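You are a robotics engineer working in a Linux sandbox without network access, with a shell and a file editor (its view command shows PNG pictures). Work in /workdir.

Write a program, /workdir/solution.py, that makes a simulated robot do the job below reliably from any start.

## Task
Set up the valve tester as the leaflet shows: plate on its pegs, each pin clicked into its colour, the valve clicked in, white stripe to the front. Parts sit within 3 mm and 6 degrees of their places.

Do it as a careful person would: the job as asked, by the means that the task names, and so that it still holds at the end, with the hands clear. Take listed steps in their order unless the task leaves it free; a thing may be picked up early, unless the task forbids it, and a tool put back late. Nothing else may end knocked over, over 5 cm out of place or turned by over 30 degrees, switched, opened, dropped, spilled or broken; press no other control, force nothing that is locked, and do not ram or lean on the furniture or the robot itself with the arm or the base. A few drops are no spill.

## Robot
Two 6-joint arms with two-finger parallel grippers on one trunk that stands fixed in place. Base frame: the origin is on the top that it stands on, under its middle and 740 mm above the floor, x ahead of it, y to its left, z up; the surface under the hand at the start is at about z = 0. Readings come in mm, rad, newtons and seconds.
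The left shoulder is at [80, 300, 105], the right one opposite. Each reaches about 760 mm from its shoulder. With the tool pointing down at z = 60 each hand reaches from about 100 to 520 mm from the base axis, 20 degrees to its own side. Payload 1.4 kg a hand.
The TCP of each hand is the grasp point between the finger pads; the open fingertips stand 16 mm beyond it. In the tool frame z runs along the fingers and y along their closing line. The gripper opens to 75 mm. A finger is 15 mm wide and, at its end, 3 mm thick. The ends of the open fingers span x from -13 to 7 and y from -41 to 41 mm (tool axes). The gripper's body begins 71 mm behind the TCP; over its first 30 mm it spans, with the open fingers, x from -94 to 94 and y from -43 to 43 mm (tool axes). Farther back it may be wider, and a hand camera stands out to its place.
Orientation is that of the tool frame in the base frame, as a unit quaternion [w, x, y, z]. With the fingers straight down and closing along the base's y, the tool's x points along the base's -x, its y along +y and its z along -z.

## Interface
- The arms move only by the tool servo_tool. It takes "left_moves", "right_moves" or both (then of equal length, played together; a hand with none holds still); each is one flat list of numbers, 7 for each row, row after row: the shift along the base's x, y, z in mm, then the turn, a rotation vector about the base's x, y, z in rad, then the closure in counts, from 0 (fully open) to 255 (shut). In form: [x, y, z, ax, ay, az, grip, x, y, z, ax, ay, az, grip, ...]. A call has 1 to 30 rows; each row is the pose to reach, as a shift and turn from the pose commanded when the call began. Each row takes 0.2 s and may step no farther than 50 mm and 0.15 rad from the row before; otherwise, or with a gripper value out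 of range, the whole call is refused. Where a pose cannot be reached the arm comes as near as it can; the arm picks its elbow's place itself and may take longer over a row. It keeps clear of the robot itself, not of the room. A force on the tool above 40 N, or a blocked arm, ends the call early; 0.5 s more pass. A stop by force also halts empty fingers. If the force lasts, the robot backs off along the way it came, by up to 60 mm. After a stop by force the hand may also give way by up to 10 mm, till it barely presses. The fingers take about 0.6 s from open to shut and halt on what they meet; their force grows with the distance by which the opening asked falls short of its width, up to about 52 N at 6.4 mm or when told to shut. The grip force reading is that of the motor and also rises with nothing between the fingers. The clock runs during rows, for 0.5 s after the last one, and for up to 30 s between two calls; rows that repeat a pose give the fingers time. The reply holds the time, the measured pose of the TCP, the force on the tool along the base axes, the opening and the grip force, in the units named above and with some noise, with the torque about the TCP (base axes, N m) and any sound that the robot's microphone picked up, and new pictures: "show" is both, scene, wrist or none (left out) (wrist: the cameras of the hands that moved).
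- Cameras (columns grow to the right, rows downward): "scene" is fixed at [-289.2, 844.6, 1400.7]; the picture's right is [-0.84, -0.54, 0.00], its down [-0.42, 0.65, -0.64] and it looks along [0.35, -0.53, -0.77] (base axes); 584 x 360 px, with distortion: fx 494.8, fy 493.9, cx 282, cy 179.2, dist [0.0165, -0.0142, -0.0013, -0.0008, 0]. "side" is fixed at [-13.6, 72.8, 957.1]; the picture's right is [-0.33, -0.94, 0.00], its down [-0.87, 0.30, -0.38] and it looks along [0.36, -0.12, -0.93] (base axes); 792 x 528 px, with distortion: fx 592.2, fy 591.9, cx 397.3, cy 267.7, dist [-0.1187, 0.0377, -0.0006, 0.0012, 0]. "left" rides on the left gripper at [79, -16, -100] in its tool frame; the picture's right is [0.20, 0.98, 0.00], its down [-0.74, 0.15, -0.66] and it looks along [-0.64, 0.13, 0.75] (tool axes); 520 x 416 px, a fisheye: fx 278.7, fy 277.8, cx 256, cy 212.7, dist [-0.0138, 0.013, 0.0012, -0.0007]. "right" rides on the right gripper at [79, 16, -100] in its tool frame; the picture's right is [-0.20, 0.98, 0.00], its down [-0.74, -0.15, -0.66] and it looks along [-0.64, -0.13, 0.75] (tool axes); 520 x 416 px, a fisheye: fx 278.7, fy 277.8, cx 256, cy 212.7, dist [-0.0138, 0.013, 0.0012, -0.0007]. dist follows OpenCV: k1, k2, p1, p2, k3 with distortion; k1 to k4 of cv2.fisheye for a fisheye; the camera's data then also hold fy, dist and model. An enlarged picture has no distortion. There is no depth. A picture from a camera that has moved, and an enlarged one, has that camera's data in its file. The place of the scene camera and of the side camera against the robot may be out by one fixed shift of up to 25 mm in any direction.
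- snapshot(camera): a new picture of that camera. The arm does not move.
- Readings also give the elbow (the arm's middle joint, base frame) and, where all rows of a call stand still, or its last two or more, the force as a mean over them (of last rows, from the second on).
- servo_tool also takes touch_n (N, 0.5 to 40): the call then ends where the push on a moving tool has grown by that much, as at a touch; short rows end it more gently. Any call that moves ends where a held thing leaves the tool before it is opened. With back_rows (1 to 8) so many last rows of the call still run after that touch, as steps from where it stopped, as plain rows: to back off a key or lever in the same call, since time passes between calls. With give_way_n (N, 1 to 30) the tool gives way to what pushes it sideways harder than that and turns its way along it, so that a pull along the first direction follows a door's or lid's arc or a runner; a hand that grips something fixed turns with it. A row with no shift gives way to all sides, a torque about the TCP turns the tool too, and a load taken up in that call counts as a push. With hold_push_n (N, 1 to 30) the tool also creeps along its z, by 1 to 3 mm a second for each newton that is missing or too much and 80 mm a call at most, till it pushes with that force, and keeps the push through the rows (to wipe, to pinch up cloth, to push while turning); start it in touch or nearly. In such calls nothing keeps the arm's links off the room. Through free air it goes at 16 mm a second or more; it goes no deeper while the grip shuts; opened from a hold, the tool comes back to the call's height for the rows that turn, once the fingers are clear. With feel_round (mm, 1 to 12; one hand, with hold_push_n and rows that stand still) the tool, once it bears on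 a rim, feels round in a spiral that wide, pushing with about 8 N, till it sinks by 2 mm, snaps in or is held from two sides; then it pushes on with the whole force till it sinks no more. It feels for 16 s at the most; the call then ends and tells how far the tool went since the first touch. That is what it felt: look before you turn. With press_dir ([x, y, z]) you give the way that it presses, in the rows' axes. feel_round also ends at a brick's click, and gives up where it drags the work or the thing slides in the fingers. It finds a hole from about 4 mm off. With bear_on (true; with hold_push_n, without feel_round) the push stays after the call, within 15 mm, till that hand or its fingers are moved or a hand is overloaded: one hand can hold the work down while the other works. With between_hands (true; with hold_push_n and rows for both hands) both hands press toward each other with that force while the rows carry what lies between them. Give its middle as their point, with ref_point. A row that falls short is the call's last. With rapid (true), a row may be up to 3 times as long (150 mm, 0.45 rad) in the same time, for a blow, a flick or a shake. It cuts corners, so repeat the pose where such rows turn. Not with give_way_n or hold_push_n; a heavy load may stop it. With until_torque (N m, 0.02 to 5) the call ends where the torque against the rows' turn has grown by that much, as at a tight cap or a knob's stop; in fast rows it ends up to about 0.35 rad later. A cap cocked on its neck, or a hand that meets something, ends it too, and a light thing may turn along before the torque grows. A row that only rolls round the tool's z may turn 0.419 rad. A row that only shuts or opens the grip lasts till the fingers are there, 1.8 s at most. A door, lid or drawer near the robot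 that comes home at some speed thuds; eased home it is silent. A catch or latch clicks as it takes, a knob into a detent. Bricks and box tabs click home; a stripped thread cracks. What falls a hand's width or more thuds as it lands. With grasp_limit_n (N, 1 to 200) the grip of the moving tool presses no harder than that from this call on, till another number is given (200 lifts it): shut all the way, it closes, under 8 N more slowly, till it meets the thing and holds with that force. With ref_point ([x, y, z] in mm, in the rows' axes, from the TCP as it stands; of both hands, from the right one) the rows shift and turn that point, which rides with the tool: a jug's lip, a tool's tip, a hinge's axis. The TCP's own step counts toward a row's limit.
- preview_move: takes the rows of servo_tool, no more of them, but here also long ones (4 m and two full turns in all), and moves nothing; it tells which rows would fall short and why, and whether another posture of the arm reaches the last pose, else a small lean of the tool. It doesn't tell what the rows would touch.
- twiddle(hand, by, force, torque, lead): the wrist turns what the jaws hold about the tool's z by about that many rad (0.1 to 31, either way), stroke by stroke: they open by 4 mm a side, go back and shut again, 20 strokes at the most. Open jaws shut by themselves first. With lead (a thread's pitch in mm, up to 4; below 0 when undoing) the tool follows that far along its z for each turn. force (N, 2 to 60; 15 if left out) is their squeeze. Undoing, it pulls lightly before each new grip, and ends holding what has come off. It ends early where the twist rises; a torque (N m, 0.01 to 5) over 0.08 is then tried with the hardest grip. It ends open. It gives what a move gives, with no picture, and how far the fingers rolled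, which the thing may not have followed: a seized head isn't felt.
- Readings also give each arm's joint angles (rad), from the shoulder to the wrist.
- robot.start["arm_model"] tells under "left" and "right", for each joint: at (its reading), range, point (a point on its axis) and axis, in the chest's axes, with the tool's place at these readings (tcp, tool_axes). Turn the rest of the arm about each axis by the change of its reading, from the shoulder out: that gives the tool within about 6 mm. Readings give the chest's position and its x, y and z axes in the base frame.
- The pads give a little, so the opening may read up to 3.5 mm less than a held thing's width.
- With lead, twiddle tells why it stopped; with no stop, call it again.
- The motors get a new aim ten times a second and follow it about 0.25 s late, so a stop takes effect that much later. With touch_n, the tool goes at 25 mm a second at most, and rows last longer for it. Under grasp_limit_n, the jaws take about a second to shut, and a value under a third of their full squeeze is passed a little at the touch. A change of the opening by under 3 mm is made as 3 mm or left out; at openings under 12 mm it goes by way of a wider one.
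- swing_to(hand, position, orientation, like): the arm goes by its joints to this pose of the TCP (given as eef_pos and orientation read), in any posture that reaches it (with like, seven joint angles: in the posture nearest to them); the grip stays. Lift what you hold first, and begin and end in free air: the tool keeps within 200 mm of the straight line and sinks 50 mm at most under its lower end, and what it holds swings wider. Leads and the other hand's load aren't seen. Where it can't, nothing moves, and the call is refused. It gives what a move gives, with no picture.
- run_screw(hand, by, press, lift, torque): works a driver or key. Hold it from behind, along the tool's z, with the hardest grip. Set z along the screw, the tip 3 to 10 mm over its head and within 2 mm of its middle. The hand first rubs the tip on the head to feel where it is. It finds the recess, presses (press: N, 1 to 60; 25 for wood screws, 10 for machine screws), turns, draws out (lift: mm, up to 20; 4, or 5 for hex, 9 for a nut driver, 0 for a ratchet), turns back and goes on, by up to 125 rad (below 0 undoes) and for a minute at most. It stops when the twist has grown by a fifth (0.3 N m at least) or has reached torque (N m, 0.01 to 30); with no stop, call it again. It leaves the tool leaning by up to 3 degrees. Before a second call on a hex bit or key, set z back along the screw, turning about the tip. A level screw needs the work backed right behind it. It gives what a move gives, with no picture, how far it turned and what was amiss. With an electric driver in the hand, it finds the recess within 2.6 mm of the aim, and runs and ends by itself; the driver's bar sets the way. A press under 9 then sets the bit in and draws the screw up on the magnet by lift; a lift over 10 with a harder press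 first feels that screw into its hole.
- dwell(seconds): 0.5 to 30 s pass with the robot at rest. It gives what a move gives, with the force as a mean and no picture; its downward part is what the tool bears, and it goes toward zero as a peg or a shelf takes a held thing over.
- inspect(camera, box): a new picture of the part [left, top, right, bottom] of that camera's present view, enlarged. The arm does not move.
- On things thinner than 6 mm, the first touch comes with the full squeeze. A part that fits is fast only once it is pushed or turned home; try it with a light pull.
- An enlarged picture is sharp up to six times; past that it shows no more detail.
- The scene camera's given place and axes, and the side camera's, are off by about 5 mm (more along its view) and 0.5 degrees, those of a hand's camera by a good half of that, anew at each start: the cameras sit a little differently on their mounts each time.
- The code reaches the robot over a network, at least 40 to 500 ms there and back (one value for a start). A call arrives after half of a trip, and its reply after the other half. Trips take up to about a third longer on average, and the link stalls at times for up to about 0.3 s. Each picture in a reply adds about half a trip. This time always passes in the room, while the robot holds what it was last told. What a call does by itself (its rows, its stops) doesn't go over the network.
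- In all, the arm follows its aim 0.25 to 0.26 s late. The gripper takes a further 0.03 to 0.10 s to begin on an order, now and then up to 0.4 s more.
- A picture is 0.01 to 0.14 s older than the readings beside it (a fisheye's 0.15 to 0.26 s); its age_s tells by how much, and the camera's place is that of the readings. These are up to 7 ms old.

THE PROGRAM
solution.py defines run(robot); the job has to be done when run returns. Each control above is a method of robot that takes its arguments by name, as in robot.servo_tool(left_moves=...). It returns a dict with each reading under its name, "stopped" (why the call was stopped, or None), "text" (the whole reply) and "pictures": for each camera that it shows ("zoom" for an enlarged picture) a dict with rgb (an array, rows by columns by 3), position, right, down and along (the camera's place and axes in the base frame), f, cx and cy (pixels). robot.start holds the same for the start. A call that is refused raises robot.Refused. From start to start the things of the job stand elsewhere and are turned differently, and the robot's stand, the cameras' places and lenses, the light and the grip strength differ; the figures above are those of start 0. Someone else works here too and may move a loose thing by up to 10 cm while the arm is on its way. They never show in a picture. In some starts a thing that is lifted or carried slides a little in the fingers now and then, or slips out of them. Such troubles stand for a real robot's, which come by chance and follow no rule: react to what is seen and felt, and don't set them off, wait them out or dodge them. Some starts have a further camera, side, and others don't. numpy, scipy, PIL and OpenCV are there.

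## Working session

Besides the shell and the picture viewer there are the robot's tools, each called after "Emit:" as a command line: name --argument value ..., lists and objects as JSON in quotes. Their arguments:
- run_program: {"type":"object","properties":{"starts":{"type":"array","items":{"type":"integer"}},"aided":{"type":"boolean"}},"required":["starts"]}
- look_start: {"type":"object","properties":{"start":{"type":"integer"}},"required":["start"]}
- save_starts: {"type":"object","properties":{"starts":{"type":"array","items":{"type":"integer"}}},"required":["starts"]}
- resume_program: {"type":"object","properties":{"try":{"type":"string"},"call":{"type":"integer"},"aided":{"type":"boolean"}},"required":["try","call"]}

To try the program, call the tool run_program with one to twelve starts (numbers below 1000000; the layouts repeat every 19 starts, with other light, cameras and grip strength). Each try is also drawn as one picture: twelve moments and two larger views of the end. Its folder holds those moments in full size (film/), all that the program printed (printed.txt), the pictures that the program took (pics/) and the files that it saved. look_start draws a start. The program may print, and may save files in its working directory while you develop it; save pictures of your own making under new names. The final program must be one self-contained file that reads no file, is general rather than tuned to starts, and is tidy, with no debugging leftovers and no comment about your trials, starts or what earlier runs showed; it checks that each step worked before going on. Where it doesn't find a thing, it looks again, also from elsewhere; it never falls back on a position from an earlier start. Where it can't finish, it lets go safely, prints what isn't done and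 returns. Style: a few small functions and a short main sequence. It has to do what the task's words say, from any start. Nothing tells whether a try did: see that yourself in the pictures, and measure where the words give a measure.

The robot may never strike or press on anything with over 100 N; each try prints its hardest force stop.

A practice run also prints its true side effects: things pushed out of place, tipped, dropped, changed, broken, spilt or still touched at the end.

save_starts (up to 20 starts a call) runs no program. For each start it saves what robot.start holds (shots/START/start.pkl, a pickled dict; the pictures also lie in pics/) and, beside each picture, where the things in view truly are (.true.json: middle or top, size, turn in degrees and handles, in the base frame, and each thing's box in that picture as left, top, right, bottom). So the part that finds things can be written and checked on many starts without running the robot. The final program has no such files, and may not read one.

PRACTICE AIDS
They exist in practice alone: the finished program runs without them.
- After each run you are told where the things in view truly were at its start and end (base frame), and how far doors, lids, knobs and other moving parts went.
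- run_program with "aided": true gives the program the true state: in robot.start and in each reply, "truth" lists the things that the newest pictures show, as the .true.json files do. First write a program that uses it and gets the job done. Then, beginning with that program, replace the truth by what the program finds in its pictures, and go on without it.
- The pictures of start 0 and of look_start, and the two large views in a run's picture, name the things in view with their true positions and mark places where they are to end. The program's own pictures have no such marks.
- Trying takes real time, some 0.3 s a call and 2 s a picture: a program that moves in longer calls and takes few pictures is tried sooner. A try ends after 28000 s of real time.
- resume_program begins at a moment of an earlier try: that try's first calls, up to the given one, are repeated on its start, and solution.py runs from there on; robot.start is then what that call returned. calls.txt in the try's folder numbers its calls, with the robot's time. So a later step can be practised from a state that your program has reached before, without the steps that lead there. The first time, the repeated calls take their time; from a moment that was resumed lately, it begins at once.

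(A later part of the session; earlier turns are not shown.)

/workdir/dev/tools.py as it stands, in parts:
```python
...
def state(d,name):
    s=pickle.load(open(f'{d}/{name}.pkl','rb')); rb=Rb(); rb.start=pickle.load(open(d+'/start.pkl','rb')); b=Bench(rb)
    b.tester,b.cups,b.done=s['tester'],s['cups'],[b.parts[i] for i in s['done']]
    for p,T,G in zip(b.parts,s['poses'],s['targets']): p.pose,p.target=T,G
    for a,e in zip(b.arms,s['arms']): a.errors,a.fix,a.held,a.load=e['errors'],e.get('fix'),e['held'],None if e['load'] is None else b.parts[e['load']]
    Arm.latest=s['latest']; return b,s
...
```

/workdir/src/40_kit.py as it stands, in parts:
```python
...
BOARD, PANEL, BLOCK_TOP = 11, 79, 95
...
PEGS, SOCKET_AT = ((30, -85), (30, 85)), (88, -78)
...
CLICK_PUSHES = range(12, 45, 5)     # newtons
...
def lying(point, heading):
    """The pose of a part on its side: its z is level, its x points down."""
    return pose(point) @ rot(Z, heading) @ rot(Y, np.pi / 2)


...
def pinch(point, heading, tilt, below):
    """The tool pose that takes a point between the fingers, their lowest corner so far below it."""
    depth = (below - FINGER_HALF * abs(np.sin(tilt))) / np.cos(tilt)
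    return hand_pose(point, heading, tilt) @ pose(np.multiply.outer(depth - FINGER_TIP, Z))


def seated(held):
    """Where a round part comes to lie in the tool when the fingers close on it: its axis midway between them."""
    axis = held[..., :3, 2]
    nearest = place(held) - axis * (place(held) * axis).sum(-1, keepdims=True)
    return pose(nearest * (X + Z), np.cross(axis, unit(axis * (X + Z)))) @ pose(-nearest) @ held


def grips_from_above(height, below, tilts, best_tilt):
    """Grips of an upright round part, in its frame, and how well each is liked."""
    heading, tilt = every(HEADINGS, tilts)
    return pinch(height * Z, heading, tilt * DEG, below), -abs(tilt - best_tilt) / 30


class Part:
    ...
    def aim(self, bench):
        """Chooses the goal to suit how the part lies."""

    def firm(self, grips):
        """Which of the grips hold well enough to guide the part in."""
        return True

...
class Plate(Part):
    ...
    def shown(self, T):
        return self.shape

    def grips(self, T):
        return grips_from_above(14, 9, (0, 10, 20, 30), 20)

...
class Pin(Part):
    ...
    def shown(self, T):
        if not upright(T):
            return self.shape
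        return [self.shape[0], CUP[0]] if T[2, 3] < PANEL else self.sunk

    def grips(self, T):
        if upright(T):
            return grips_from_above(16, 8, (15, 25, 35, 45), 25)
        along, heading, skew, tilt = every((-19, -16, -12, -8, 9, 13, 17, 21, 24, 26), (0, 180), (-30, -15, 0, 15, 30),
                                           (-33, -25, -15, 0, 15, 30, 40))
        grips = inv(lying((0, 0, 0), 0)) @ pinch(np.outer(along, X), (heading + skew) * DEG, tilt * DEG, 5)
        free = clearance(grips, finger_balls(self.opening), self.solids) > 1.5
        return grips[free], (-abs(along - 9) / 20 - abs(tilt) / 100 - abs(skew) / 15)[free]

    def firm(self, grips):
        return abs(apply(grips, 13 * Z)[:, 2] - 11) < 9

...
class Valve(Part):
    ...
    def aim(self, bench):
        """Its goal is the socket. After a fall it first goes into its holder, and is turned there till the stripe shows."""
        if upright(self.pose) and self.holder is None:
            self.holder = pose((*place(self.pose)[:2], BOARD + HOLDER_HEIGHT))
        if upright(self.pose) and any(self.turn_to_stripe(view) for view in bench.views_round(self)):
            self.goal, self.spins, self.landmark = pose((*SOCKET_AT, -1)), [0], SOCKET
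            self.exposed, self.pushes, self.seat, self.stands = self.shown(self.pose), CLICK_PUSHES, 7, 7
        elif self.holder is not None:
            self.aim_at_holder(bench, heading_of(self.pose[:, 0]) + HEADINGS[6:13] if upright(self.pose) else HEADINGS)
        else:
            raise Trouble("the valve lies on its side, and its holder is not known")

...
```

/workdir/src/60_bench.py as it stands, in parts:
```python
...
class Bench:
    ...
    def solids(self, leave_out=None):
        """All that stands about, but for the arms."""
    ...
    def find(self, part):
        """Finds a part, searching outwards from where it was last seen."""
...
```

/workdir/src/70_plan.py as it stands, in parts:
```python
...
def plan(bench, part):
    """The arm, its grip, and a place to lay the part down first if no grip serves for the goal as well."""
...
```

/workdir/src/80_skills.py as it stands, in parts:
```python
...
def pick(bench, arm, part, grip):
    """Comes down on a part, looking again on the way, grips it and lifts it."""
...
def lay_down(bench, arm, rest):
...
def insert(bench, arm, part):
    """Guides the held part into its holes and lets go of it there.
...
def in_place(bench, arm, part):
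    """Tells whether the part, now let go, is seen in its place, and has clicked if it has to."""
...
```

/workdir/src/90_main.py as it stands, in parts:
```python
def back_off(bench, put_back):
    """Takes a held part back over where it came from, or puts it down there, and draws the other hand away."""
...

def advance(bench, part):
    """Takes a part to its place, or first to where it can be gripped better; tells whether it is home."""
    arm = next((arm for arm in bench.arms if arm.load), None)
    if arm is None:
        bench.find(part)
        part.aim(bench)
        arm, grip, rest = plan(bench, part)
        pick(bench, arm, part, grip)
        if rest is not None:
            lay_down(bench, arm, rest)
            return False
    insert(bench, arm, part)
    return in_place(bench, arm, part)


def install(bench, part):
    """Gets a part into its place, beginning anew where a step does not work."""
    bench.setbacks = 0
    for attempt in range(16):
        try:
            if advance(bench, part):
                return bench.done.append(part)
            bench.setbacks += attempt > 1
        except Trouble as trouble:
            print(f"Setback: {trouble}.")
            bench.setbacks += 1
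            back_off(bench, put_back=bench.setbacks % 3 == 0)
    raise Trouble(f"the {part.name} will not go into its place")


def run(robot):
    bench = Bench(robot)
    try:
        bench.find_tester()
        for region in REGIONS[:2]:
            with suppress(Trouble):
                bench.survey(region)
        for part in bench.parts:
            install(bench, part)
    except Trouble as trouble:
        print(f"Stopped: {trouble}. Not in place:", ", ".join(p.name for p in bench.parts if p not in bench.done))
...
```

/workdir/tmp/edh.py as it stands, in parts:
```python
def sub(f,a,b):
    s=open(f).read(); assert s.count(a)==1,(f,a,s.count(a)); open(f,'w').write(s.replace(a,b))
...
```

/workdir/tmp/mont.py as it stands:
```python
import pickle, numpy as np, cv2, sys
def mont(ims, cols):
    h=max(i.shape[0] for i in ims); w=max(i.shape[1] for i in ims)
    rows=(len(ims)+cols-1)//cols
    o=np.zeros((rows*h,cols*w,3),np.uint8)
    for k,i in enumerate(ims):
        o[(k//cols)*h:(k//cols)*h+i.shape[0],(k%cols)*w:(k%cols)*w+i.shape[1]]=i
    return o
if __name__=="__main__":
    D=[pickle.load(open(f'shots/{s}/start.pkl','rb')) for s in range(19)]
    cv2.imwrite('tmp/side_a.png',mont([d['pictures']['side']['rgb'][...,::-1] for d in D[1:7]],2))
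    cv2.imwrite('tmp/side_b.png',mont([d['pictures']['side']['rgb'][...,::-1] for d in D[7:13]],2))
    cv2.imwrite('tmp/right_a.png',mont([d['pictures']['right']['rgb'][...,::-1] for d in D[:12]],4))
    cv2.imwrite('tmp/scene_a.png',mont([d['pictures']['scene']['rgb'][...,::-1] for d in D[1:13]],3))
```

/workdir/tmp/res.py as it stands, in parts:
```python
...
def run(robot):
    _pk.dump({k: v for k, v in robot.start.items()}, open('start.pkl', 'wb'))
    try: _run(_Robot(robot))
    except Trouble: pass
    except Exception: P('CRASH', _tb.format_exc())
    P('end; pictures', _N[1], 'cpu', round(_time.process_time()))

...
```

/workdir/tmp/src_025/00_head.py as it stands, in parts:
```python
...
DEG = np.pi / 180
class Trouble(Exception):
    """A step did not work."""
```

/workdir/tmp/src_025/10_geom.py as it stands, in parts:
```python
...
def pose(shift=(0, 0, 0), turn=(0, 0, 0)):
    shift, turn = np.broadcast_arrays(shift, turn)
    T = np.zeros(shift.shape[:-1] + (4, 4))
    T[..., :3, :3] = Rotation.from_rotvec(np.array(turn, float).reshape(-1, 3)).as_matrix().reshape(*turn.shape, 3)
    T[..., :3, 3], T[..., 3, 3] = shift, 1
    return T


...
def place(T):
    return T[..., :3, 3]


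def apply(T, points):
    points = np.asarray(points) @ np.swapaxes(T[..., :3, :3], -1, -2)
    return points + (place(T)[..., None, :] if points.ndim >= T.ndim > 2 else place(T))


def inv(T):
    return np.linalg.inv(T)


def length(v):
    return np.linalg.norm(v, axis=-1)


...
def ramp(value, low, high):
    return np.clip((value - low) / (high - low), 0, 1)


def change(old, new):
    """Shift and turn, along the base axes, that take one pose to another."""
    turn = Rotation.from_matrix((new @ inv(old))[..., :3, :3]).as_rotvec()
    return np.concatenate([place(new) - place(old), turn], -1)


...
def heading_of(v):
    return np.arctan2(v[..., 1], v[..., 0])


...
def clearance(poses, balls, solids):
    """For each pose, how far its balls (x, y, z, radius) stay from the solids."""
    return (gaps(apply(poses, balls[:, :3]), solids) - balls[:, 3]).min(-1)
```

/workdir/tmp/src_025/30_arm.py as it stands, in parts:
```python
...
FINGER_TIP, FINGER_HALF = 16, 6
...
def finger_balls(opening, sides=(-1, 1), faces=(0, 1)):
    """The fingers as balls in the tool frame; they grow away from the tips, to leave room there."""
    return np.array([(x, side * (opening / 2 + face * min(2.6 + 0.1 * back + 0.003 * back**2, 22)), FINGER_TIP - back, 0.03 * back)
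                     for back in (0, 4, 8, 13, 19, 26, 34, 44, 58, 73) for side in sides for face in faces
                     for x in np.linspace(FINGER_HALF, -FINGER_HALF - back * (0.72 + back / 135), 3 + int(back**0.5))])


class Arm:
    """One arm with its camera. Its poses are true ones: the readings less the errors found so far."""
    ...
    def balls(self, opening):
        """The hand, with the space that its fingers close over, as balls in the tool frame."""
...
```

```bash
cd /workdir && cat dev/harness.py dev/tools.py dev/resume.py dev/sum.py tmp/edh.py mk.sh; cat tmp/a8.py; ls; ls runs* 2>/dev/null | tail -30
```

```text
import pickle as _pk, time as _time, traceback as _tb, sys as _sys
np.set_printoptions(precision=1, suppress=True, linewidth=200)
_f = open('out.txt', 'w'); _N = [0, 0]; _S = {}
D6 = np.array([1, 1, 1, 57.3, 57.3, 57.3])
def P(*a):
    print(f"[{_N[0]} {Arm.latest['time']:.0f}s]" if Arm.latest else '', *a, file=_f, flush=True)
def _overlay(v, items):
    im = np.nan_to_num(v.rgb).astype(np.uint8)[..., ::-1].copy()
    for j, (shape, T) in enumerate(items):
        eye = apply(inv(T), v.camera[:3, 3])
        for corners, _ in shape:
            for u in np.clip(v.project(apply(T, outline(corners, eye)[0])), -1000, 2000):
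                cv2.circle(im, (int(u[0] * 16), int(u[1] * 16)), 14, [(255, 0, 255), (0, 255, 0)][j % 2], -1, cv2.LINE_AA, 4)
    return im
def _wrap(owner, name, after=None, before=None):
    get = (lambda: owner[name]) if isinstance(owner, dict) else (lambda: getattr(owner, name))
    try: f = get()
    except (KeyError, AttributeError): return
    def g(*a, **k):
        if before: before(*a, **k)
        t = _time.process_time(); r = f(*a, **k); _S['cpu'] = _time.process_time() - t
        if after: after(r, *a, **k)
        return r
    owner.__setitem__(name, g) if isinstance(owner, dict) else setattr(owner, name, g)
class _Robot:
    def __init__(self, r): self._r, self.start, self.Refused = r, r.start, r.Refused
    def __getattr__(self, name):
        f = getattr(self._r, name)
        def g(**k):
            r = f(**k); _N[0] += 1
            if name == 'servo_tool':
                side = 'left' if 'left_moves' in k else 'right'; m = np.reshape(k[side + '_moves'], (-1, 7))
                opts = {a: b for a, b in k.items() if not a.endswith('moves')}
                extra = {a[-30:]: b for a, b in r.items() if a not in self.start and b is not None and 'stops so' not in a and 'mean force' not in a and 'joints allow' not in a}
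                if opts or r['stopped'] or extra or _S.get('loud') or m[-1, 6] != _S.get(side):
                    print(f"   [{_N[0]} {r['time']:.0f}s] {side[0]} n{len(m)}", m[-1, :3], opts or '', 'pos', np.array(r[side + '_eef_pos']), 'F', np.array(r[side + '_ft_force']),
                          'w', r[side + '_gripper_width'], r['stopped'] or '', extra or '', file=_f, flush=True)
                _S[side] = m[-1, 6]
            return r
        return g
def _looked(v, arm, point, radius):
    _N[1] += 1; v.n = _N[1]; v.side = arm.side; v.width = arm.width(); v.given = v.camera.copy()
    d = dict(v.__dict__); d['rgb'] = cv2.imencode('.png', v.rgb.astype(np.uint8))[1]; _pk.dump(d, open(f'v{v.n:03}.pkl', 'wb'))
def _caller(n):
    f = _sys._getframe(n)
    while f.f_code.co_name.startswith('<') or f.f_code.co_name == 'best': f = f.f_back
    return f.f_code.co_name
def _fitted(r, shape, views, start, spread, trials=0):
    caller = _caller(3)
    if caller == 'sight_fingers':
        P('  fingers', views[0].side, views[0].n, f'{r[1]:.2f}', place(inv(start) @ r[0])); cv2.imwrite(f'o{views[0].n:03}.jpg', _overlay(views[0], [(shape, r[0])])); return
    if caller in ('spot', 'guesses', 'note', 'study', 'turn_to_stripe'): return
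    if caller == 'tester_in' and r[1] <= getattr(views[0], 'top', 0): return
    if caller == 'tester_in': views[0].top = r[1]; start = _S['bench'].tester
    _pk.dump(dict(caller=caller, views=[(v.n, v.camera) for v in views], start=start, spread=spread, result=r, part=_S.get('part'), held=[a.held for a in _S['bench'].arms if a.load]), _log); _log.flush()
    if caller == 'tester_in': views[0].reg = f'{views[0].side[0]}{views[0].n} {r[1]:.2f} {change(start, r[0])[:3]}'; views[0].lm = shape, r[0]; return
    key = views[0].n
    if _S.get('key') == key and r[1] <= _S['score']: return
    P(f'  fit {caller}', [getattr(v, 'reg', v.n) for v in views] if _S.get('key') != key else 'better', f'{r[1]:.2f}', 'moved', change(start, r[0]) * D6)
    _S.update(key=key, score=r[1])
    for v in views: cv2.imwrite(f'o{v.n:03}.jpg', _overlay(v, [(shape, r[0])] + ([(v.lm[0], _S['bench'].tester)] if hasattr(v, 'lm') else [])))
def _spotted(r, b, part, views, area, known, hints=()):
    T, sc = r
    if sc > 0.33 and (hints or _caller(4) == 'survey' or part.pose is None or length(place(T) - place(part.pose)) > 8):
        P(f'  {"STUDY" if hints else "seen"} {part.name} v{views[0].n} {sc:.2f}', place(T), 'z-axis', (T[:3, 2] * 100).round(), f'hd {np.degrees(heading_of(T[:, 0] if T[2, 2] > .7 else T[:, 2])):.0f}')
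    if hints and T is not None:
        for v in views: cv2.imwrite(f'o{v.n:03}.jpg', _overlay(v, [(part.shown(T), T)] + [(CUP[1:], pose(c)) for c in b.cups]))
def _planned(r, bench, part):
    t = part.pose @ r[1]
    P(f'plan {part.name} {_S["cpu"]:.1f}s', r[0].side, 'tool z', (t[:3, 2] * 100).round(), 'x', (t[:3, 0] * 100).round(), 'grip', place(r[1]), 'rest', None if r[2] is None else place(r[2]))
_log = open('fits.pkl', 'wb'); _G = globals(); _fit = fit
_wrap(Arm, 'push', lambda *a: _S.update(loud=0), lambda *a: _S.update(loud=0)); _wrap(Arm, 'lower', lambda r, a, g, **k: r < 1.3 or P('     blocked at', change(g, a.tool())[:3]))
_wrap(Arm, 'look', _looked); _wrap(_G, 'fit', _fitted); fit.__wrapped__ = _fit; _wrap(Bench, 'spot', _spotted); _wrap(_G, 'plan', _planned)
_wrap(_G, 'measure', lambda r, *a, **k: P('     off', r * D6))
_wrap(_G, 'install', None, lambda b, p: (_S.update(part=p.name, bench=b), P('=====', p.name)))
for _n in ('pick', 'insert', 'lay_down', 'let_go', 'line_up', 'back_off'): _wrap(_G, _n, None, lambda *a, _n=_n, **k: P('--', _n))
_wrap(_G, 'in_place', lambda r, b, a, p: P('inserted' if r else 'NOT HOME', 'snap' * a.snapped, change(p.target, p.pose) * D6))
_wrap(Valve, 'turn_to_stripe', lambda r, p, v: P('  stripe', v.n, r, np.degrees(heading_of(p.pose[:, 0])).round(), 'from', np.degrees(heading_of(place(p.pose) - place(v.camera))).round()))
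_wrap(Arm, 'can_play', lambda r, a, s: r or P('     preview refuses', _caller(3)))
_wrap(Plate, 'tester_in', lambda r, p, v, t, reach: r is None or P('  jacks', v.n, change(t, r) * D6))
_wrap(Bench, 'survey', lambda r, b, region: P('survey', region, f'{_S["cpu"]:.1f}s cups', [tuple(c[:2].round().astype(int).tolist()) for c in b.cups]))
_wrap(Bench, 'find_tester', lambda r, b: (P('tester', place(b.tester), np.degrees(heading_of(b.tester[:, 0])).round(1)), _pk.dump(dict(T=b.tester, errors=[a.errors for a in b.arms]), open('cal.pkl', 'wb'))))
def _dump(name):
    b = _S.get('bench')
    if b: _pk.dump(dict(tester=b.tester, cups=b.cups, poses=[p.pose for p in b.parts], targets=[p.target for p in b.parts], origins=[p.origin for p in b.parts], holder=b.parts[-1].holder, done=[b.parts.index(p) for p in b.done], go=_S.get('go'),
                        arms=[dict(errors=a.errors, fix=a.fix, held=a.held, load=a.load and b.parts.index(a.load)) for a in b.arms],
                        latest={k: v for k, v in Arm.latest.items() if k != 'pictures'}), open(f'{name}{_N[0]}.pkl', 'wb'))
_wrap(Bench, 'go', None, lambda b, a, g: _S.update(go=(a.side, g), bench=b)); _wrap(_G, 'plan', None, lambda *a: _dump('plan'))
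Trouble.__init__ = lambda self, *a: (Exception.__init__(self, *a), P('TROUBLE', *a), _dump('trouble'))[0]
_install = install
def install(b, p):
    _bo = _G['back_off']
    def bo(b, put_back):
        if b.setbacks > 7: raise KeyError
        return _bo(b, put_back)
    _G['back_off'] = bo
    try: return _install(b, p)
    except KeyError:
        P('GAVE UP', p.name); _bo(b, True)
        if p.name == 'plate': raise Trouble('plate')
        if p.pose is None: p.pose = pose((0, 0, 2000))
        b.done.append(p)
    finally: _G['back_off'] = _bo
_run = run
def run(robot):
    _pk.dump({k: v for k, v in robot.start.items()}, open('start.pkl', 'wb'))
    try: _run(_Robot(robot))
    except Trouble: pass
    except Exception: P('CRASH', _tb.format_exc())
    P('end; pictures', _N[1], 'cpu', round(_time.process_time()))
import glob,pickle,sys,os
sys.path.insert(0,'/workdir/tmp')
from mont import mont
exec(''.join(open(f).read() for f in sorted(glob.glob('/workdir/src/*.py'))))
np.set_printoptions(precision=2, suppress=True, linewidth=170)
def unpack(d):
    v=View.__new__(View); v.__dict__.update(d); v.rgb=v.rgb.astype(np.float32); return v
def load(f): return unpack(pickle.load(open(f,'rb')))
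def ortho(v,T,x0,x1,y0,y1,s,step=10,gain=1):
    u,w=np.meshgrid(np.arange(x0,x1,1/s),np.arange(y0,y1,1/s))
    im=np.nan_to_num(v.sample(apply(T,np.stack([u,w,0*u],-1)))[0])
    im=np.clip(im*gain,0,255).astype(np.uint8)[...,::-1].copy(); o=im.copy()
    for x in range(int(np.ceil(x0/step))*step,int(x1),step):
        cv2.line(o,(int((x-x0)*s),0),(int((x-x0)*s),9999),(255,255,255),1); cv2.putText(im,str(x),(int((x-x0)*s)+1,10),0,.35,(0,255,255))
    for y in range(int(np.ceil(y0/step))*step,int(y1),step):
        cv2.line(o,(0,int((y-y0)*s)),(9999,int((y-y0)*s)),(255,255,255),1); cv2.putText(im,str(y),(0,int((y-y0)*s)-2),0,.35,(0,255,255))
    return cv2.addWeighted(im,.7,o,.3,0)
def plane(o,a,b):
    T=np.eye(4); T[:3,0]=a; T[:3,1]=b; T[:3,2]=np.cross(a,b); T[:3,3]=o; return T
def runs(pat): return sorted(glob.glob('/workdir/runs/'+pat), key=lambda s:(s.split('/')[-1][:3], int(s.split('start')[-1])))
class Rb: pass
def cal(d):
    c=pickle.load(open(d+'/cal.pkl','rb')); rb=Rb(); rb.start=pickle.load(open(d+'/start.pkl','rb'))
    arms={s:Arm(rb,s) for s in ('left','right')}
    for a,e in zip(arms.values(),c['errors']): a.errors=e
    tr={t['name']:t for t in rb.start['truth']}
    return arms,c,tr
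def reload(d,name,arms):
    v=load(f'{d}/{name}.pkl'); a=arms[v.side]; v.tool=a.true_pose(a.joints(v.reading)); v.camera=v.tool@a.mount(); return v
def overlay(v,items,crop=None,gain=1,size=None):
    im=np.clip(np.nan_to_num(v.rgb)*gain,0,255).astype(np.uint8)[...,::-1].copy(); k=1; o=np.zeros(2)
    if crop is not None:
        c=v.project(np.array(crop[0],float)); r=crop[1]*v.f/np.linalg.norm(v.camera[:3,3]-crop[0]); size=size or 520; k=size/2/r; o=c-r
        im=cv2.warpAffine(im,np.array([[k,0,-o[0]*k],[0,k,-o[1]*k]]),(size,size),flags=cv2.INTER_CUBIC)
    for j,(shape,T) in enumerate(items):
        eye=apply(inv(T),v.camera[:3,3])
        for corners,_ in shape:
            p,out=outline(corners,eye)
            for u in (v.project(apply(T,p))-o)*k: cv2.circle(im,(int(u[0]*16),int(u[1]*16)),16,[(255,0,255),(0,255,0),(255,255,0)][j%3],-1,cv2.LINE_AA,4)
    return im
def true_pose(T,tr,name):
    tc=np.array(tr['card valve tester']['centre']); t=tr[name]
    return T@pose(np.array(t['centre'])-(tc[0]-35,tc[1],BLOCK_TOP),Z*(t['yaw']+90)*DEG)
def tune(build,params,cases,steps,rounds=3):
    """cases: [views,T,spread]; coordinate search on the fit score"""
    params=dict(params)
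    def total(p,upd=False):
        s=0
        for c in cases:
            T,sc=fit(build(p,*c[3:]),c[0],c[1],c[2],1.5); s+=sc
            if upd: c[1]=T
        return s/len(cases)
    for r in range(rounds):
        total(params,True)
        for k,st in steps.items():
            ds=np.array([-2,-1,0,1,2])*st/1.6**r
            sc=np.array([total({**params,k:params[k]+d}) for d in ds]); w=np.exp((sc-sc.max())/(.25*np.ptp(sc)+1e-9)); params[k]=round(float(params[k]+w@ds/w.sum()),2)
        print(params,round(total(params),3),flush=True)
    return params

def state(d,name):
    s=pickle.load(open(f'{d}/{name}.pkl','rb')); rb=Rb(); rb.start=pickle.load(open(d+'/start.pkl','rb')); b=Bench(rb)
    b.tester,b.cups,b.done=s['tester'],s['cups'],[b.parts[i] for i in s['done']]
    for p,T,G in zip(b.parts,s['poses'],s['targets']): p.pose,p.target=T,G
    for a,e in zip(b.arms,s['arms']): a.errors,a.fix,a.held,a.load=e['errors'],e.get('fix'),e['held'],None if e['load'] is None else b.parts[e['load']]
    Arm.latest=s['latest']; return b,s
def view(d,n):
    v=View.__new__(View); v.__dict__.update(pickle.load(open(f'{d}/v{n:03}.pkl','rb'))); v.rgb=cv2.imdecode(v.rgb,1).astype(np.float32); v.painted={}; return v
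def fits(d):
    f=open(d+'/fits.pkl','rb'); out=[]
    while True:
        try: out.append(pickle.load(f))
        except EOFError: return out
# resume.py RUNDIR STATE [extra python run before the installs] -> solution.py that goes on from that state
import sys,pickle,base64,zlib,subprocess,numpy as np
d,name=sys.argv[1:3]; extra=sys.argv[3] if len(sys.argv)>3 else ''
s=pickle.load(open(f'runs/{d}/{name}.pkl','rb')); st=pickle.load(open(f'runs/{d}/start.pkl','rb'))
st={k:v for k,v in st.items() if k!='truth'}; st['pictures']={k:{**v,'rgb':np.zeros_like(v['rgb'])} for k,v in st['pictures'].items() if k in('left','right')}
blob=base64.b64encode(zlib.compress(pickle.dumps((st,s)))).decode()
open('tmp/res.py','w').write(open('dev/harness.py').read()+f'''
import base64,zlib
def _run(robot):
    st,s=_pk.loads(zlib.decompress(base64.b64decode("{blob}")))
    robot.start=st; _pk.dump(st,open('start.pkl','wb')); b=Bench(robot); _S['bench']=b
    b.tester,b.cups,b.done=s['tester'],s['cups'],[b.parts[i] for i in s['done']]
    b.parts[-1].holder=s.get('holder')
    for p,T,G,O in zip(b.parts,s['poses'],s['targets'],s.get('origins',s['poses'])): p.pose,p.target,p.origin=T,G,O
    for a,e in zip(b.arms,s['arms']): a.errors,a.fix,a.held,a.load=e['errors'],e.get('fix'),e['held'],None if e['load'] is None else b.parts[e['load']]
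    Arm.latest=robot.dwell(seconds=0.5)
    for a in b.arms: a.grip=255 if a.load else int(np.clip(255*(1-a.width()/75),0,255))*(a.width()<73)
    exec({extra!r},globals(),locals())
    try:
        for part in b.parts:
            if part not in b.done: install(b,part)
    finally: back_off(b,True)
''')
subprocess.run(['./mk.sh','tmp/res.py'])
import sys,glob,re
for d in sorted(glob.glob('/workdir/runs/'+sys.argv[1]+'*'),key=lambda s:int(s.split('start')[-1])):
    n=int(d.split('start')[-1]); s=f'{n}(L{n%19}):'
    try: L=open(d+'/out.txt').read().split('\n')
    except FileNotFoundError: print(s,'none'); continue
    for l in L:
        c=re.match(r'\s*\[(\d+)',l); c=c.group(1) if c else ''
        if '=====' in l: s+=' |'+l.split('===== ')[1][:3]
        elif '-- lay_down' in l: s+=' lay'
        elif 'TROUBLE' in l: s+=f' !{c}:'+l.split('TROUBLE ')[1].replace('the ','')[:42]
        elif 'GAVE UP' in l or 'CRASH' in l: s+=' '+l.split('] ')[1][:7]
        elif 'heard' in l and 'snap' not in l: s+=f' <{c}:'+l.split("'heard': ")[1][:-1]+'>'
        elif 'inserted' in l: s+=' ok'
        elif 'NOT HOME' in l: s+=' nh'
        elif 'blocked at' in l and float(l.split()[-1].strip('[]') or l.split()[-2])>4.5: s+=' b'
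        elif 'end;' in l: s+=' '+l.replace('end; pictures','pics')
    print(s)
def sub(f,a,b):
    s=open(f).read(); assert s.count(a)==1,(f,a,s.count(a)); open(f,'w').write(s.replace(a,b))
A,K,B,P,S,M=('src/30_arm.py','src/40_kit.py','src/60_bench.py','src/70_plan.py','src/80_skills.py','src/90_main.py')
#!/bin/bash
cd /workdir; cat src/*.py "$@" > solution.py; python3 -m py_compile solution.py && wc -l solution.py
exec(open('dev/tools.py').read())
d,n=sys.argv[2:4]
b,s=state('runs/'+d,n); b.parts[-1].holder=pose((*place(b.parts[-1].pose)[:2],27)); arm=b.arms[1]; part=b.parts[3]
rng=np.random.default_rng(int(sys.argv[1])); sol0=b.solids(part)
for p in b.parts[1:6]: p.pose=b.tester@p.goal
sol1=b.solids(part); b.parts[-1].pose=b.tester@pose((*SOCKET_AT,5)); sol2=b.solids(part)
def gr(alongs,skews,tilts,opening,below=5):
    along,heading,skew,tilt=every(alongs,(0,180),skews,tilts)
    g=inv(lying((0,0,0),0))@pinch(np.outer(along,X),(heading+skew)*DEG,tilt*DEG,below)
    return g[clearance(g,finger_balls(opening),part.solids)>1.5],opening
S=(-30,-15,0,15,30); TT=(-33,-25,-15,0,15,30,40,50)
sets={'tilt50':[gr((-13,-8,9,13,17,21,24),S,TT,21)],
 'narrow':[gr((9,13,17,21,24),S,TT,21),gr((-13,-8),(-45,*S,45),TT,13)],
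 'wide':[gr((-13,-8,9,13,17,21,24),S,TT,21),gr((-13,-8),(-60,-45,45,60),TT,21),gr((4,9,13,17),(-90,-75,-60,-45,45,60,75),TT,40),gr((2.5,),(-90,-75,75),TT,53)]}
res={(k,j):[] for k in sets for j in range(3)}; P_=[]
while len(P_)<200:
    T=lying(apply(b.tester,(rng.uniform(-95,130),rng.uniform(-320,-125),0))*(1,1,0)+17*Z,rng.uniform(0,6.28))
    if clearance(T,part.balls,sol0)<0: continue
    P_.append(T)
    for k,v in sets.items():
      for j,solids in enumerate((sol0,sol1,sol2)):
        r=-9
        for room in (2.5,.5,-2):
            if any(np.isfinite(comfort(arm,T@g,o,solids,room)).any() for g,o in v): r=room; break
        res[k,j].append(r)
for k,v in res.items(): v=np.array(v); print(k,[(r,int((v==r).sum())) for r in (2.5,.5,-2,-9)])
for key in (('tilt50',2),('wide',1)): print(key,[(apply(inv(b.tester),place(T))[:2].round().tolist(),round(np.degrees(heading_of(T[:,2])))) for T,r in zip(P_,res[key]) if r==-9])
__pycache__
dev
m.py
mk.sh
old
pics
runs
shots
solution.py
src
start0
tmp
024_start191
025_start209
025_start210
025_start211
025_start212
025_start213
025_start215
025_start216
025_start217
025_start218
025_start219
025_start220
025_start221
026_start221
027_start212
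028_start219
029_start219
030_start219
031_start222
031_start223
031_start224
031_start225
031_start226
031_start227
031_start228
031_start229
031_start230
031_start231
031_start232
031_start233
```

```bash
cd /workdir && export OMP_NUM_THREADS=1 && cp -r src tmp/src_031 && cat > tmp/a9.py <<'E'
exec(open('dev/tools.py').read())
part=Pin('red')
def bite(grips):
    axis = apply(seated(inv(grips)), np.outer(np.arange(-17, 23), Z))
    back = FINGER_TIP - axis[..., 2]
    return ((back > 0) & (axis[..., 0] < FINGER_HALF) & (axis[..., 0] > -FINGER_HALF - 0.72*back)).sum(-1)
for heading in (0,180):
  for skew in (0,15,30):
    print('heading',heading,'skew',skew)
    tl=(-33,-25,-15,0,15,30,40,50)
    print('     ',tl)
    for along in (-19,-16,-12,-8,9,13,17,21,24,26):
        g=inv(lying((0,0,0),0))@pinch(np.outer([along]*len(tl),X),(heading+skew)*DEG*np.ones(len(tl)),np.array(tl)*DEG,5)
        free=clearance(g,finger_balls(21),part.solids)>1.5
        print(f'{along:4}',np.where(free,bite(g),-1), part.firm(inv(seated(inv(g)))).astype(int))
E
python3 tmp/a9.py; grep -n "plan yellow\|TROUBLE" runs/031_start227/out.txt | cut -c1-200; ls runs/031_start227/*.pkl | grep -v "/v"
```

```text
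heading 0 skew 0
      (-33, -25, -15, 0, 15, 30, 40, 50)
 -19 [15 12  9  8  6  3  1  0] [0 0 0 0 0 0 0 0]
 -16 [18 15 12 11  9  6  4  2] [0 0 0 0 0 0 0 0]
 -12 [20 19 16 15 13 10  8  6] [0 0 0 0 0 0 0 0]
  -8 [20 20 17 15 14 11 10 10] [0 0 0 0 0 0 0 0]
   9 [17 20 17 16 14 11 10 10] [1 1 1 1 1 1 1 1]
  13 [13 16 16 16 14 11 10 10] [1 1 1 1 1 1 1 1]
  17 [ 9 12 12 11 12 11 10 10] [1 1 1 1 1 1 1 1]
  21 [ 5  8  8  7  8  8  9 10] [0 0 0 0 0 0 0 1]
  24 [2 5 5 4 5 5 6 8] [0 0 0 0 0 0 0 0]
  26 [0 3 3 2 3 3 4 6] [0 0 0 0 0 0 0 0]
heading 0 skew 15
      (-33, -25, -15, 0, 15, 30, 40, 50)
 -19 [-1 -1 -1  8  6  3  1  0] [0 0 0 0 0 0 0 0]
 -16 [-1 -1 -1 11  9  6  4  2] [0 0 0 0 0 0 0 0]
 -12 [-1 -1 -1 -1 13 10  8  6] [0 0 0 0 0 0 0 0]
  -8 [-1 -1 -1 -1 14 12 11 10] [0 0 0 0 0 0 0 0]
   9 [-1 -1 -1 -1 14 12 11 10] [1 1 1 1 1 1 1 1]
  13 [13 16 16 16 14 12 11 -1] [1 1 1 1 1 1 1 1]
  17 [ 9 12 12 12 12 12 11 -1] [1 1 1 1 1 1 1 1]
  21 [ 5  8  8  8  8  9 10 -1] [0 0 0 0 0 0 1 1]
  24 [ 2  5  5  5  5  6  7 -1] [0 0 0 0 0 0 0 0]
  26 [ 0  3  3  3  3  4  5 -1] [0 0 0 0 0 0 0 0]
heading 0 skew 30
      (-33, -25, -15, 0, 15, 30, 40, 50)
 -19 [-1 -1 -1 -1  6  2  0  0] [0 0 0 0 0 0 0 0]
 -16 [-1 -1 -1 -1  9  5  3  1] [0 0 0 0 0 0 0 0]
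 -12 [-1 -1 -1 -1 -1 -1  7  5] [0 0 0 0 0 0 0 0]
  -8 [-1 -1 -1 -1 -1 -1 -1  9] [0 0 0 0 0 0 0 0]
   9 [-1 -1 -1 -1 -1 -1 -1 -1] [1 1 1 1 1 1 1 1]
  13 [-1 -1 -1 -1 -1 -1 -1 -1] [1 1 1 1 1 1 1 1]
  17 [-1 -1 -1 -1 -1 -1 -1 -1] [1 1 1 1 1 1 1 1]
  21 [-1 -1 -1 -1 -1 -1 -1 -1] [0 0 0 0 0 1 1 1]
  24 [-1 -1 -1 -1 -1 -1 -1 -1] [0 0 0 0 0 0 0 0]
  26 [-1 -1 -1 -1 -1 -1 -1 -1] [0 0 0 0 0 0 0 0]
heading 180 skew 0
      (-33, -25, -15, 0, 15, 30, 40, 50)
 -19 [2 5 5 4 5 5 6 8] [0 0 0 0 0 0 0 0]
 -16 [ 5  8  8  7  8  8  9 10] [0 0 0 0 0 0 0 0]
 -12 [ 9 12 12 11 12 11 10 10] [0 0 0 0 0 0 0 0]
  -8 [13 16 16 16 14 11 10 10] [0 0 0 0 0 0 0 0]
   9 [20 20 17 15 14 11 10 10] [1 1 1 1 1 1 1 1]
  13 [20 20 17 15 14 11 10 10] [1 1 1 1 1 1 1 1]
  17 [20 19 16 15 13 10  8  6] [1 1 1 1 1 1 1 1]
  21 [18 15 12 11  9  6  4  2] [0 0 0 0 0 0 0 0]
  24 [15 12  9  8  6  3  1  0] [0 0 0 0 0 0 0 0]
  26 [13 10  7  6  4  1  0  0] [0 0 0 0 0 0 0 0]
heading 180 skew 15
      (-33, -25, -15, 0, 15, 30, 40, 50)
 -19 [2 5 5 5 5 6 7 8] [0 0 0 0 0 0 0 0]
 -16 [ 5  8  8  8  8  9 10 -1] [0 0 0 0 0 0 0 0]
 -12 [ 9 12 12 12 12 12 11 -1] [0 0 0 0 0 0 0 0]
  -8 [13 16 16 16 14 12 11 -1] [0 0 0 0 0 0 0 0]
   9 [21 20 18 16 14 12 11 -1] [1 1 1 1 1 1 1 1]
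  13 [-1 20 18 16 14 12 11 10] [1 1 1 1 1 1 1 1]
  17 [-1 -1 -1 -1 13 10  8  6] [1 1 1 1 1 1 1 1]
  21 [-1 -1 -1 -1  9  6  4  2] [0 0 0 0 0 0 0 0]
  24 [-1 -1 -1 -1  6  3  1  0] [0 0 0 0 0 0 0 0]
  26 [-1 -1 -1 -1  4  1  0  0] [0 0 0 0 0 0 0 0]
heading 180 skew 30
      (-33, -25, -15, 0, 15, 30, 40, 50)
 -19 [ 1  4  4  5  5  6  7 -1] [0 0 0 0 0 0 0 0]
 -16 [ 4  7  7  8  8  9 -1 -1] [0 0 0 0 0 0 0 0]
 -12 [-1 -1 -1 -1 -1 -1 -1 -1] [0 0 0 0 0 0 0 0]
  -8 [-1 -1 -1 -1 -1 -1 -1 -1] [0 0 0 0 0 0 0 0]
   9 [-1 -1 -1 -1 -1 -1 -1 -1] [1 1 1 1 1 1 1 1]
  13 [-1 -1 -1 -1 -1 -1 -1 -1] [1 1 1 1 1 1 1 1]
  17 [-1 -1 -1 -1 -1 -1 -1  5] [1 1 1 1 1 1 1 0]
  21 [-1 -1 -1 -1 -1 -1 -1  1] [1 0 0 0 0 0 0 0]
  24 [-1 -1 -1 -1 -1 -1 -1  0] [0 0 0 0 0 0 0 0]
  26 [-1 -1 -1 -1 -1 -1 -1  0] [0 0 0 0 0 0 0 0]
98:[251 447s] plan yellow pin 3.1s right tool z [ 61. -21. -77.] x [-72.  25. -64.] grip [-11.1   4.7 -27.1] rest [ 309.7 -361.3   17. ]
105:[265 480s] TROUBLE the yellow pin is not between the fingers
111:[278 502s] plan yellow pin 12.0s left tool z [ 60. -22. -77.] x [-72.  27. -64.] grip [-11.1   4.7 -27.1] rest [216.  134.9  17. ]
115:[281 535s] TROUBLE the left arm falls short
119:[288 550s] TROUBLE no grip reaches the yellow pin
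122:[295 578s] plan yellow pin 5.2s right tool z [ 61. -21. -77.] x [-72.  25. -64.] grip [-11.1   4.7 -27.1] rest [ 284.7 -361.    17. ]
129:[308 618s] TROUBLE the yellow pin is not between the fingers
133:[317 637s] TROUBLE no grip reaches the yellow pin
136:[324 664s] TROUBLE no grip reaches the yellow pin
139:[330 688s] TROUBLE no grip reaches the yellow pin
142:[337 709s] TROUBLE no grip reaches the yellow pin
runs/031_start227/cal.pkl
runs/031_start227/fits.pkl
runs/031_start227/plan102.pkl
runs/031_start227/plan171.pkl
runs/031_start227/plan251.pkl
runs/031_start227/plan274.pkl
runs/031_start227/plan288.pkl
runs/031_start227/plan295.pkl
runs/031_start227/plan317.pkl
runs/031_start227/plan324.pkl
runs/031_start227/plan330.pkl
runs/031_start227/plan337.pkl
runs/031_start227/plan343.pkl
runs/031_start227/plan412.pkl
runs/031_start227/plan48.pkl
runs/031_start227/plan490.pkl
runs/031_start227/start.pkl
runs/031_start227/trouble265.pkl
runs/031_start227/trouble281.pkl
runs/031_start227/trouble288.pkl
runs/031_start227/trouble308.pkl
runs/031_start227/trouble317.pkl
runs/031_start227/trouble324.pkl
runs/031_start227/trouble330.pkl
runs/031_start227/trouble337.pkl
```

```bash
cd /workdir && export OMP_NUM_THREADS=1 && python3 - <<'E'
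exec(open('tmp/edh.py').read())
sub(K,'''def grips_from_above(height''','''def bite(grips):
    """How many mm of a pin's axis lie between the fingers in each grip."""
    axis = apply(seated(inv(grips)), np.outer(np.arange(-17, 23), Z))
    back = FINGER_TIP - axis[..., 2]
    return ((back > 0) & (axis[..., 0] < FINGER_HALF) & (axis[..., 0] > -FINGER_HALF - 0.72 * back)).sum(-1)


def grips_from_above(height''')
sub(K,'''(-33, -25, -15, 0, 15, 30, 40))''','''(-33, -25, -15, 0, 15, 30, 40, 50))''')
sub(K,'''        free = clearance(grips, finger_balls(self.opening), self.solids) > 1.5
        return grips[free], (-abs(along - 9) / 20 - abs(tilt) / 100 - abs(skew) / 15)[free]
''','''        sound = (clearance(grips, finger_balls(self.opening), self.solids) > 1.5) & (bite(grips) > 3)
        liking = ramp(bite(grips), 4, 8) - abs(along - 9) / 20 - abs(tilt) / 100 - ramp(tilt, 40, 60) - abs(skew) / 15
        return grips[sound], liking[sound]
''')
E
cat > tmp/a10.py <<'E'
exec(open('dev/tools.py').read())
import time
Arm.reaches=lambda *a,**k: True
for n in sys.argv[2:]:
    b,s=state('runs/'+sys.argv[1],n); part=[p for p in b.parts if p not in b.done][0]
    b.parts[-1].holder=s.get('holder')
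    print(n,part.name,apply(inv(b.tester),place(part.pose)),np.degrees(heading_of(part.pose[:,2])).round(),'valve',apply(inv(b.tester),place(b.parts[-1].pose)))
    for k in (0,1):
      if k:
        b.parts[-1].holder=pose((*place(b.parts[-1].pose)[:2],27)); b.parts[-1].pose=b.tester@pose((*SOCKET_AT,5))
      try:
        t=time.time(); arm,g,rest=plan(b,part); T=part.pose@g
        print('  ',arm.side,place(g),'tool z',T[:3,2],'bite',bite(g[None]),'rest',None if rest is None else place(rest),round(time.time()-t,1), 'room', clearance(T,arm.balls(21),b.solids(part)))
      except Trouble as e: print('  ',e)
E
python3 tmp/a10.py 031_start227 plan251 plan274 plan295 plan317 plan330
```

```text
plan251 yellow pin [  75.63 -195.22  -78.12] 11.0 valve [  96.65 -227.26  -67.09]
   right [ -9.88   3.05 -19.37] tool z [ 0.76 -0.06 -0.64] bite [10] rest [ 310.03 -336.33   17.  ] 7.4 room 4.889337310791015
   right [-11.   0.   9.] tool z [-0. -0. -1.] bite [16] rest [ 311.29 -236.34   17.  ] 10.6 room 3.360396728515625
plan274 yellow pin [  82.09 -195.83  -78.21] 10.0 valve [  96.65 -227.26  -67.09]
   right [ -9.88   3.05 -23.37] tool z [ 0.76 -0.07 -0.64] bite [6] rest [ 284.71 -361.01   17.  ] 10.5 room 2.8295858001708982
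   right [-12.01   0.   -11.22] tool z [ 0.26  0.04 -0.97] bite [14] rest [ 310.98 -261.34   17.  ] 7.7 room 3.1067731475830076
plan295 yellow pin [  82.03 -195.66  -78.16] 11.0 valve [  96.65 -227.26  -67.09]
   left [ -9.88   5.89 -18.2 ] tool z [ 0.72 -0.25 -0.64] bite [9] rest [241.3  159.58  17.  ] 23.9 room 5.490795135498047
   right [-12.01   0.   -11.22] tool z [ 0.25  0.05 -0.97] bite [14] rest [ 310.98 -261.34   17.  ] 8.4 room 3.258483657836914
plan317 yellow pin [  89.18 -202.25  -77.78] 4.0 valve [  96.65 -227.26  -67.09]
   left [ -9.88   5.89 -22.2 ] tool z [ 0.69 -0.34 -0.64] bite [5] rest [241.3  159.58  17.  ] 24.0 room 2.097015151977539
   right [-12.01   1.61 -18.79] tool z [ 0.23 -0.12 -0.97] bite [9] rest [ 310.98 -261.34   17.  ] 8.4 room 3.339473829269409
plan330 yellow pin [  89.15 -204.09  -78.59] 4.0 valve [  95.33 -223.99  -66.55]
   left [ -9.88   5.89 -22.2 ] tool z [ 0.69 -0.33 -0.64] bite [5] rest [241.3  159.58  17.  ] 28.3 room -0.4788019561767578
   left [ -9.88   5.89 -22.2 ] tool z [ 0.69 -0.33 -0.64] bite [5] rest [241.3  159.58  17.  ] 28.5 room 3.097719192504883
```

```bash
cd /workdir && export OMP_NUM_THREADS=1 && python3 - <<'E'
exec(open('tmp/edh.py').read())
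sub(K,'''        """Its goal is the socket. After a fall it first goes into its holder, and is turned there till the stripe shows."""
''','''        """Its goal is the socket, where it only stands until the pins are in.

        After a fall it first goes into its holder, and is turned there till the stripe shows.
        """
''')
sub(K,'''            self.exposed, self.pushes, self.seat, self.stands = self.shown(self.pose), CLICK_PUSHES, 7, 7
''','''            self.exposed, self.seat = self.shown(self.pose), 7
            self.pushes, self.stands = (CLICK_PUSHES, 7) if bench.done == bench.parts[:-1] else ([7], 9)
''')
s=open(M).read(); i=s.index('def advance'); j=s.index('def run(')
s=s[:i]+'''def advance(bench, part):
    """Takes a part to its place, or first to where it can be gripped better; tells whether it is home."""
    arm = next((arm for arm in bench.arms if arm.load), None)
    if arm is None:
        bench.find(part)
        part.aim(bench)
        arm, grip, rest = plan(bench, part)
        pick(bench, arm, part, grip)
        if rest is not None:
            lay_down(bench, arm, rest)
            return False
    insert(bench, arm, part)
    return in_place(bench, arm, part)


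def first_to_move(bench, part):
    """What a hand holds; else the part, or the valve if it stands so near as to keep the hand from the part."""
    valve = bench.parts[-1]
    known = part.pose is not None and valve.pose is not None
    in_the_way = known and bench.setbacks > 1 and valve.pose[2, 3] < PANEL and length(change(part.pose, valve.pose)[:3]) < 110
    return bench.arms[0].load or bench.arms[1].load or (valve if in_the_way else part)


def install(bench, part):
    """Gets a part into its place, beginning anew where a step does not work."""
    bench.setbacks = 0
    for attempt in range(16):
        try:
            moved = first_to_move(bench, part)
            if advance(bench, moved) and moved is part:
                return bench.done.append(part)
            bench.setbacks += attempt > 1
        except Trouble as trouble:
            print(f"Setback: {trouble}.")
            bench.setbacks += 1
            back_off(bench, put_back=bench.setbacks % 3 == 0)
    raise Trouble(f"the {part.name} will not go into its place")


'''+s[j:]
open(M,'w').write(s)
E
python3 dev/resume.py 031_start227 plan251; sed -n 90,100p runs/031_start227/out.txt | cut -c1-200; grep -n "^ *25[0-2]" runs/031_start227/calls.txt | cut -c1-150
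```

```text
1514 solution.py
[237 400s] ===== yellow pin
   [240 412s] r n3 [0. 0. 0.]  pos [ 249.8 -215.4  135. ] F [1.2 1.1 1.5] w 74.9  
[247 428s]   seen yellow pin v56 0.73 [ 343.5 -221.9   17. ] z-axis [99. 12.  0.] hd 7
[247 428s]   seen green pin v56 0.79 [ 235.6 -206.    29.9] z-axis [ -0.   0. 100.] hd 0
[247 428s]   seen black pin v56 0.77 [ 234.3 -306.4   30.7] z-axis [ -0.  -0. 100.] hd 0
[247 428s]   seen valve v56 0.57 [ 362.7 -254.3   27.9] z-axis [ -0.   0. 100.] hd -0
[247 428s] survey (10, -240) 5.8s cups [(236, -206), (234, -306), (234, -258), (284, -283), (284, -234)]
[251 447s]   STUDY yellow pin v58 0.84 [ 342.1 -221.9   16.9] z-axis [98. 18. -0.] hd 11
[251 447s] plan yellow pin 3.1s right tool z [ 61. -21. -77.] x [-72.  25. -64.] grip [-11.1   4.7 -27.1] rest [ 309.7 -361.3   17. ]
[251 447s] -- pick
   [252 458s] r n3 [0. 0. 0.]  pos [ 336.3 -265.1  154.2] F [ 0.9  1.1 -0.9] w 21.3  
250:250 447.0 s servo_tool
251:251 447.3 s inspect
252:252 457.9 s servo_tool
```

Emit:
resume_program --try "031_start227" --call 251

```text
start 227: the program ran to its end; ended at 1202 s after 442 calls; force stops 0; side effects: none; picture: runs/032_start227/film.png
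truly, at the start (base frame, mm): punched test plate middle [307.0, 237.0, 21.0], turned -86.0 degrees; red pin middle [242.0, -255.0, 34.0], turned -90.0 degrees; blue pin middle [292.0, -280.0, 34.0], turned -90.0 degrees; black pin middle [242.0, -305.0, 34.0], turned -90.0 degrees; green pin middle [242.0, -205.0, 34.0], turned -90.0 degrees; yellow pin middle [282.0, -216.0, 17.0], turned 168.0 degrees; red based valve middle [372.0, -250.0, 67.0], turned -65.0 degrees; card valve tester middle [312.0, -25.0, 58.0], turned -90.0 degrees; blue job board middle [307.0, -25.0, 16.0], turned -90.0 degrees; valve tester leaflet middle [564.0, -22.0, 133.0], turned -91.0 degrees
truly, at the end (base frame, mm): punched test plate middle [274.0, -25.0, 105.0], turned -90.0 degrees; red pin middle [300.0, 40.0, 101.0], turned -91.0 degrees; blue pin middle [248.0, 14.0, 101.0], turned -90.0 degrees; black pin middle [248.0, -38.0, 101.0], turned -120.0 degrees; green pin middle [300.0, -64.0, 101.0], turned -136.0 degrees; yellow pin middle [248.0, -90.0, 101.0], turned -37.0 degrees; red based valve middle [362.0, -103.0, 135.0], turned -90.0 degrees; card valve tester middle [312.0, -25.0, 58.0], turned -90.0 degrees; blue job board middle [307.0, -25.0, 16.0], turned -90.0 degrees; valve tester leaflet middle [564.0, -22.0, 133.0], turned -91.0 degrees
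Setback: the yellow pin is not where it was.
Setback: the yellow pin is not where it was.
```

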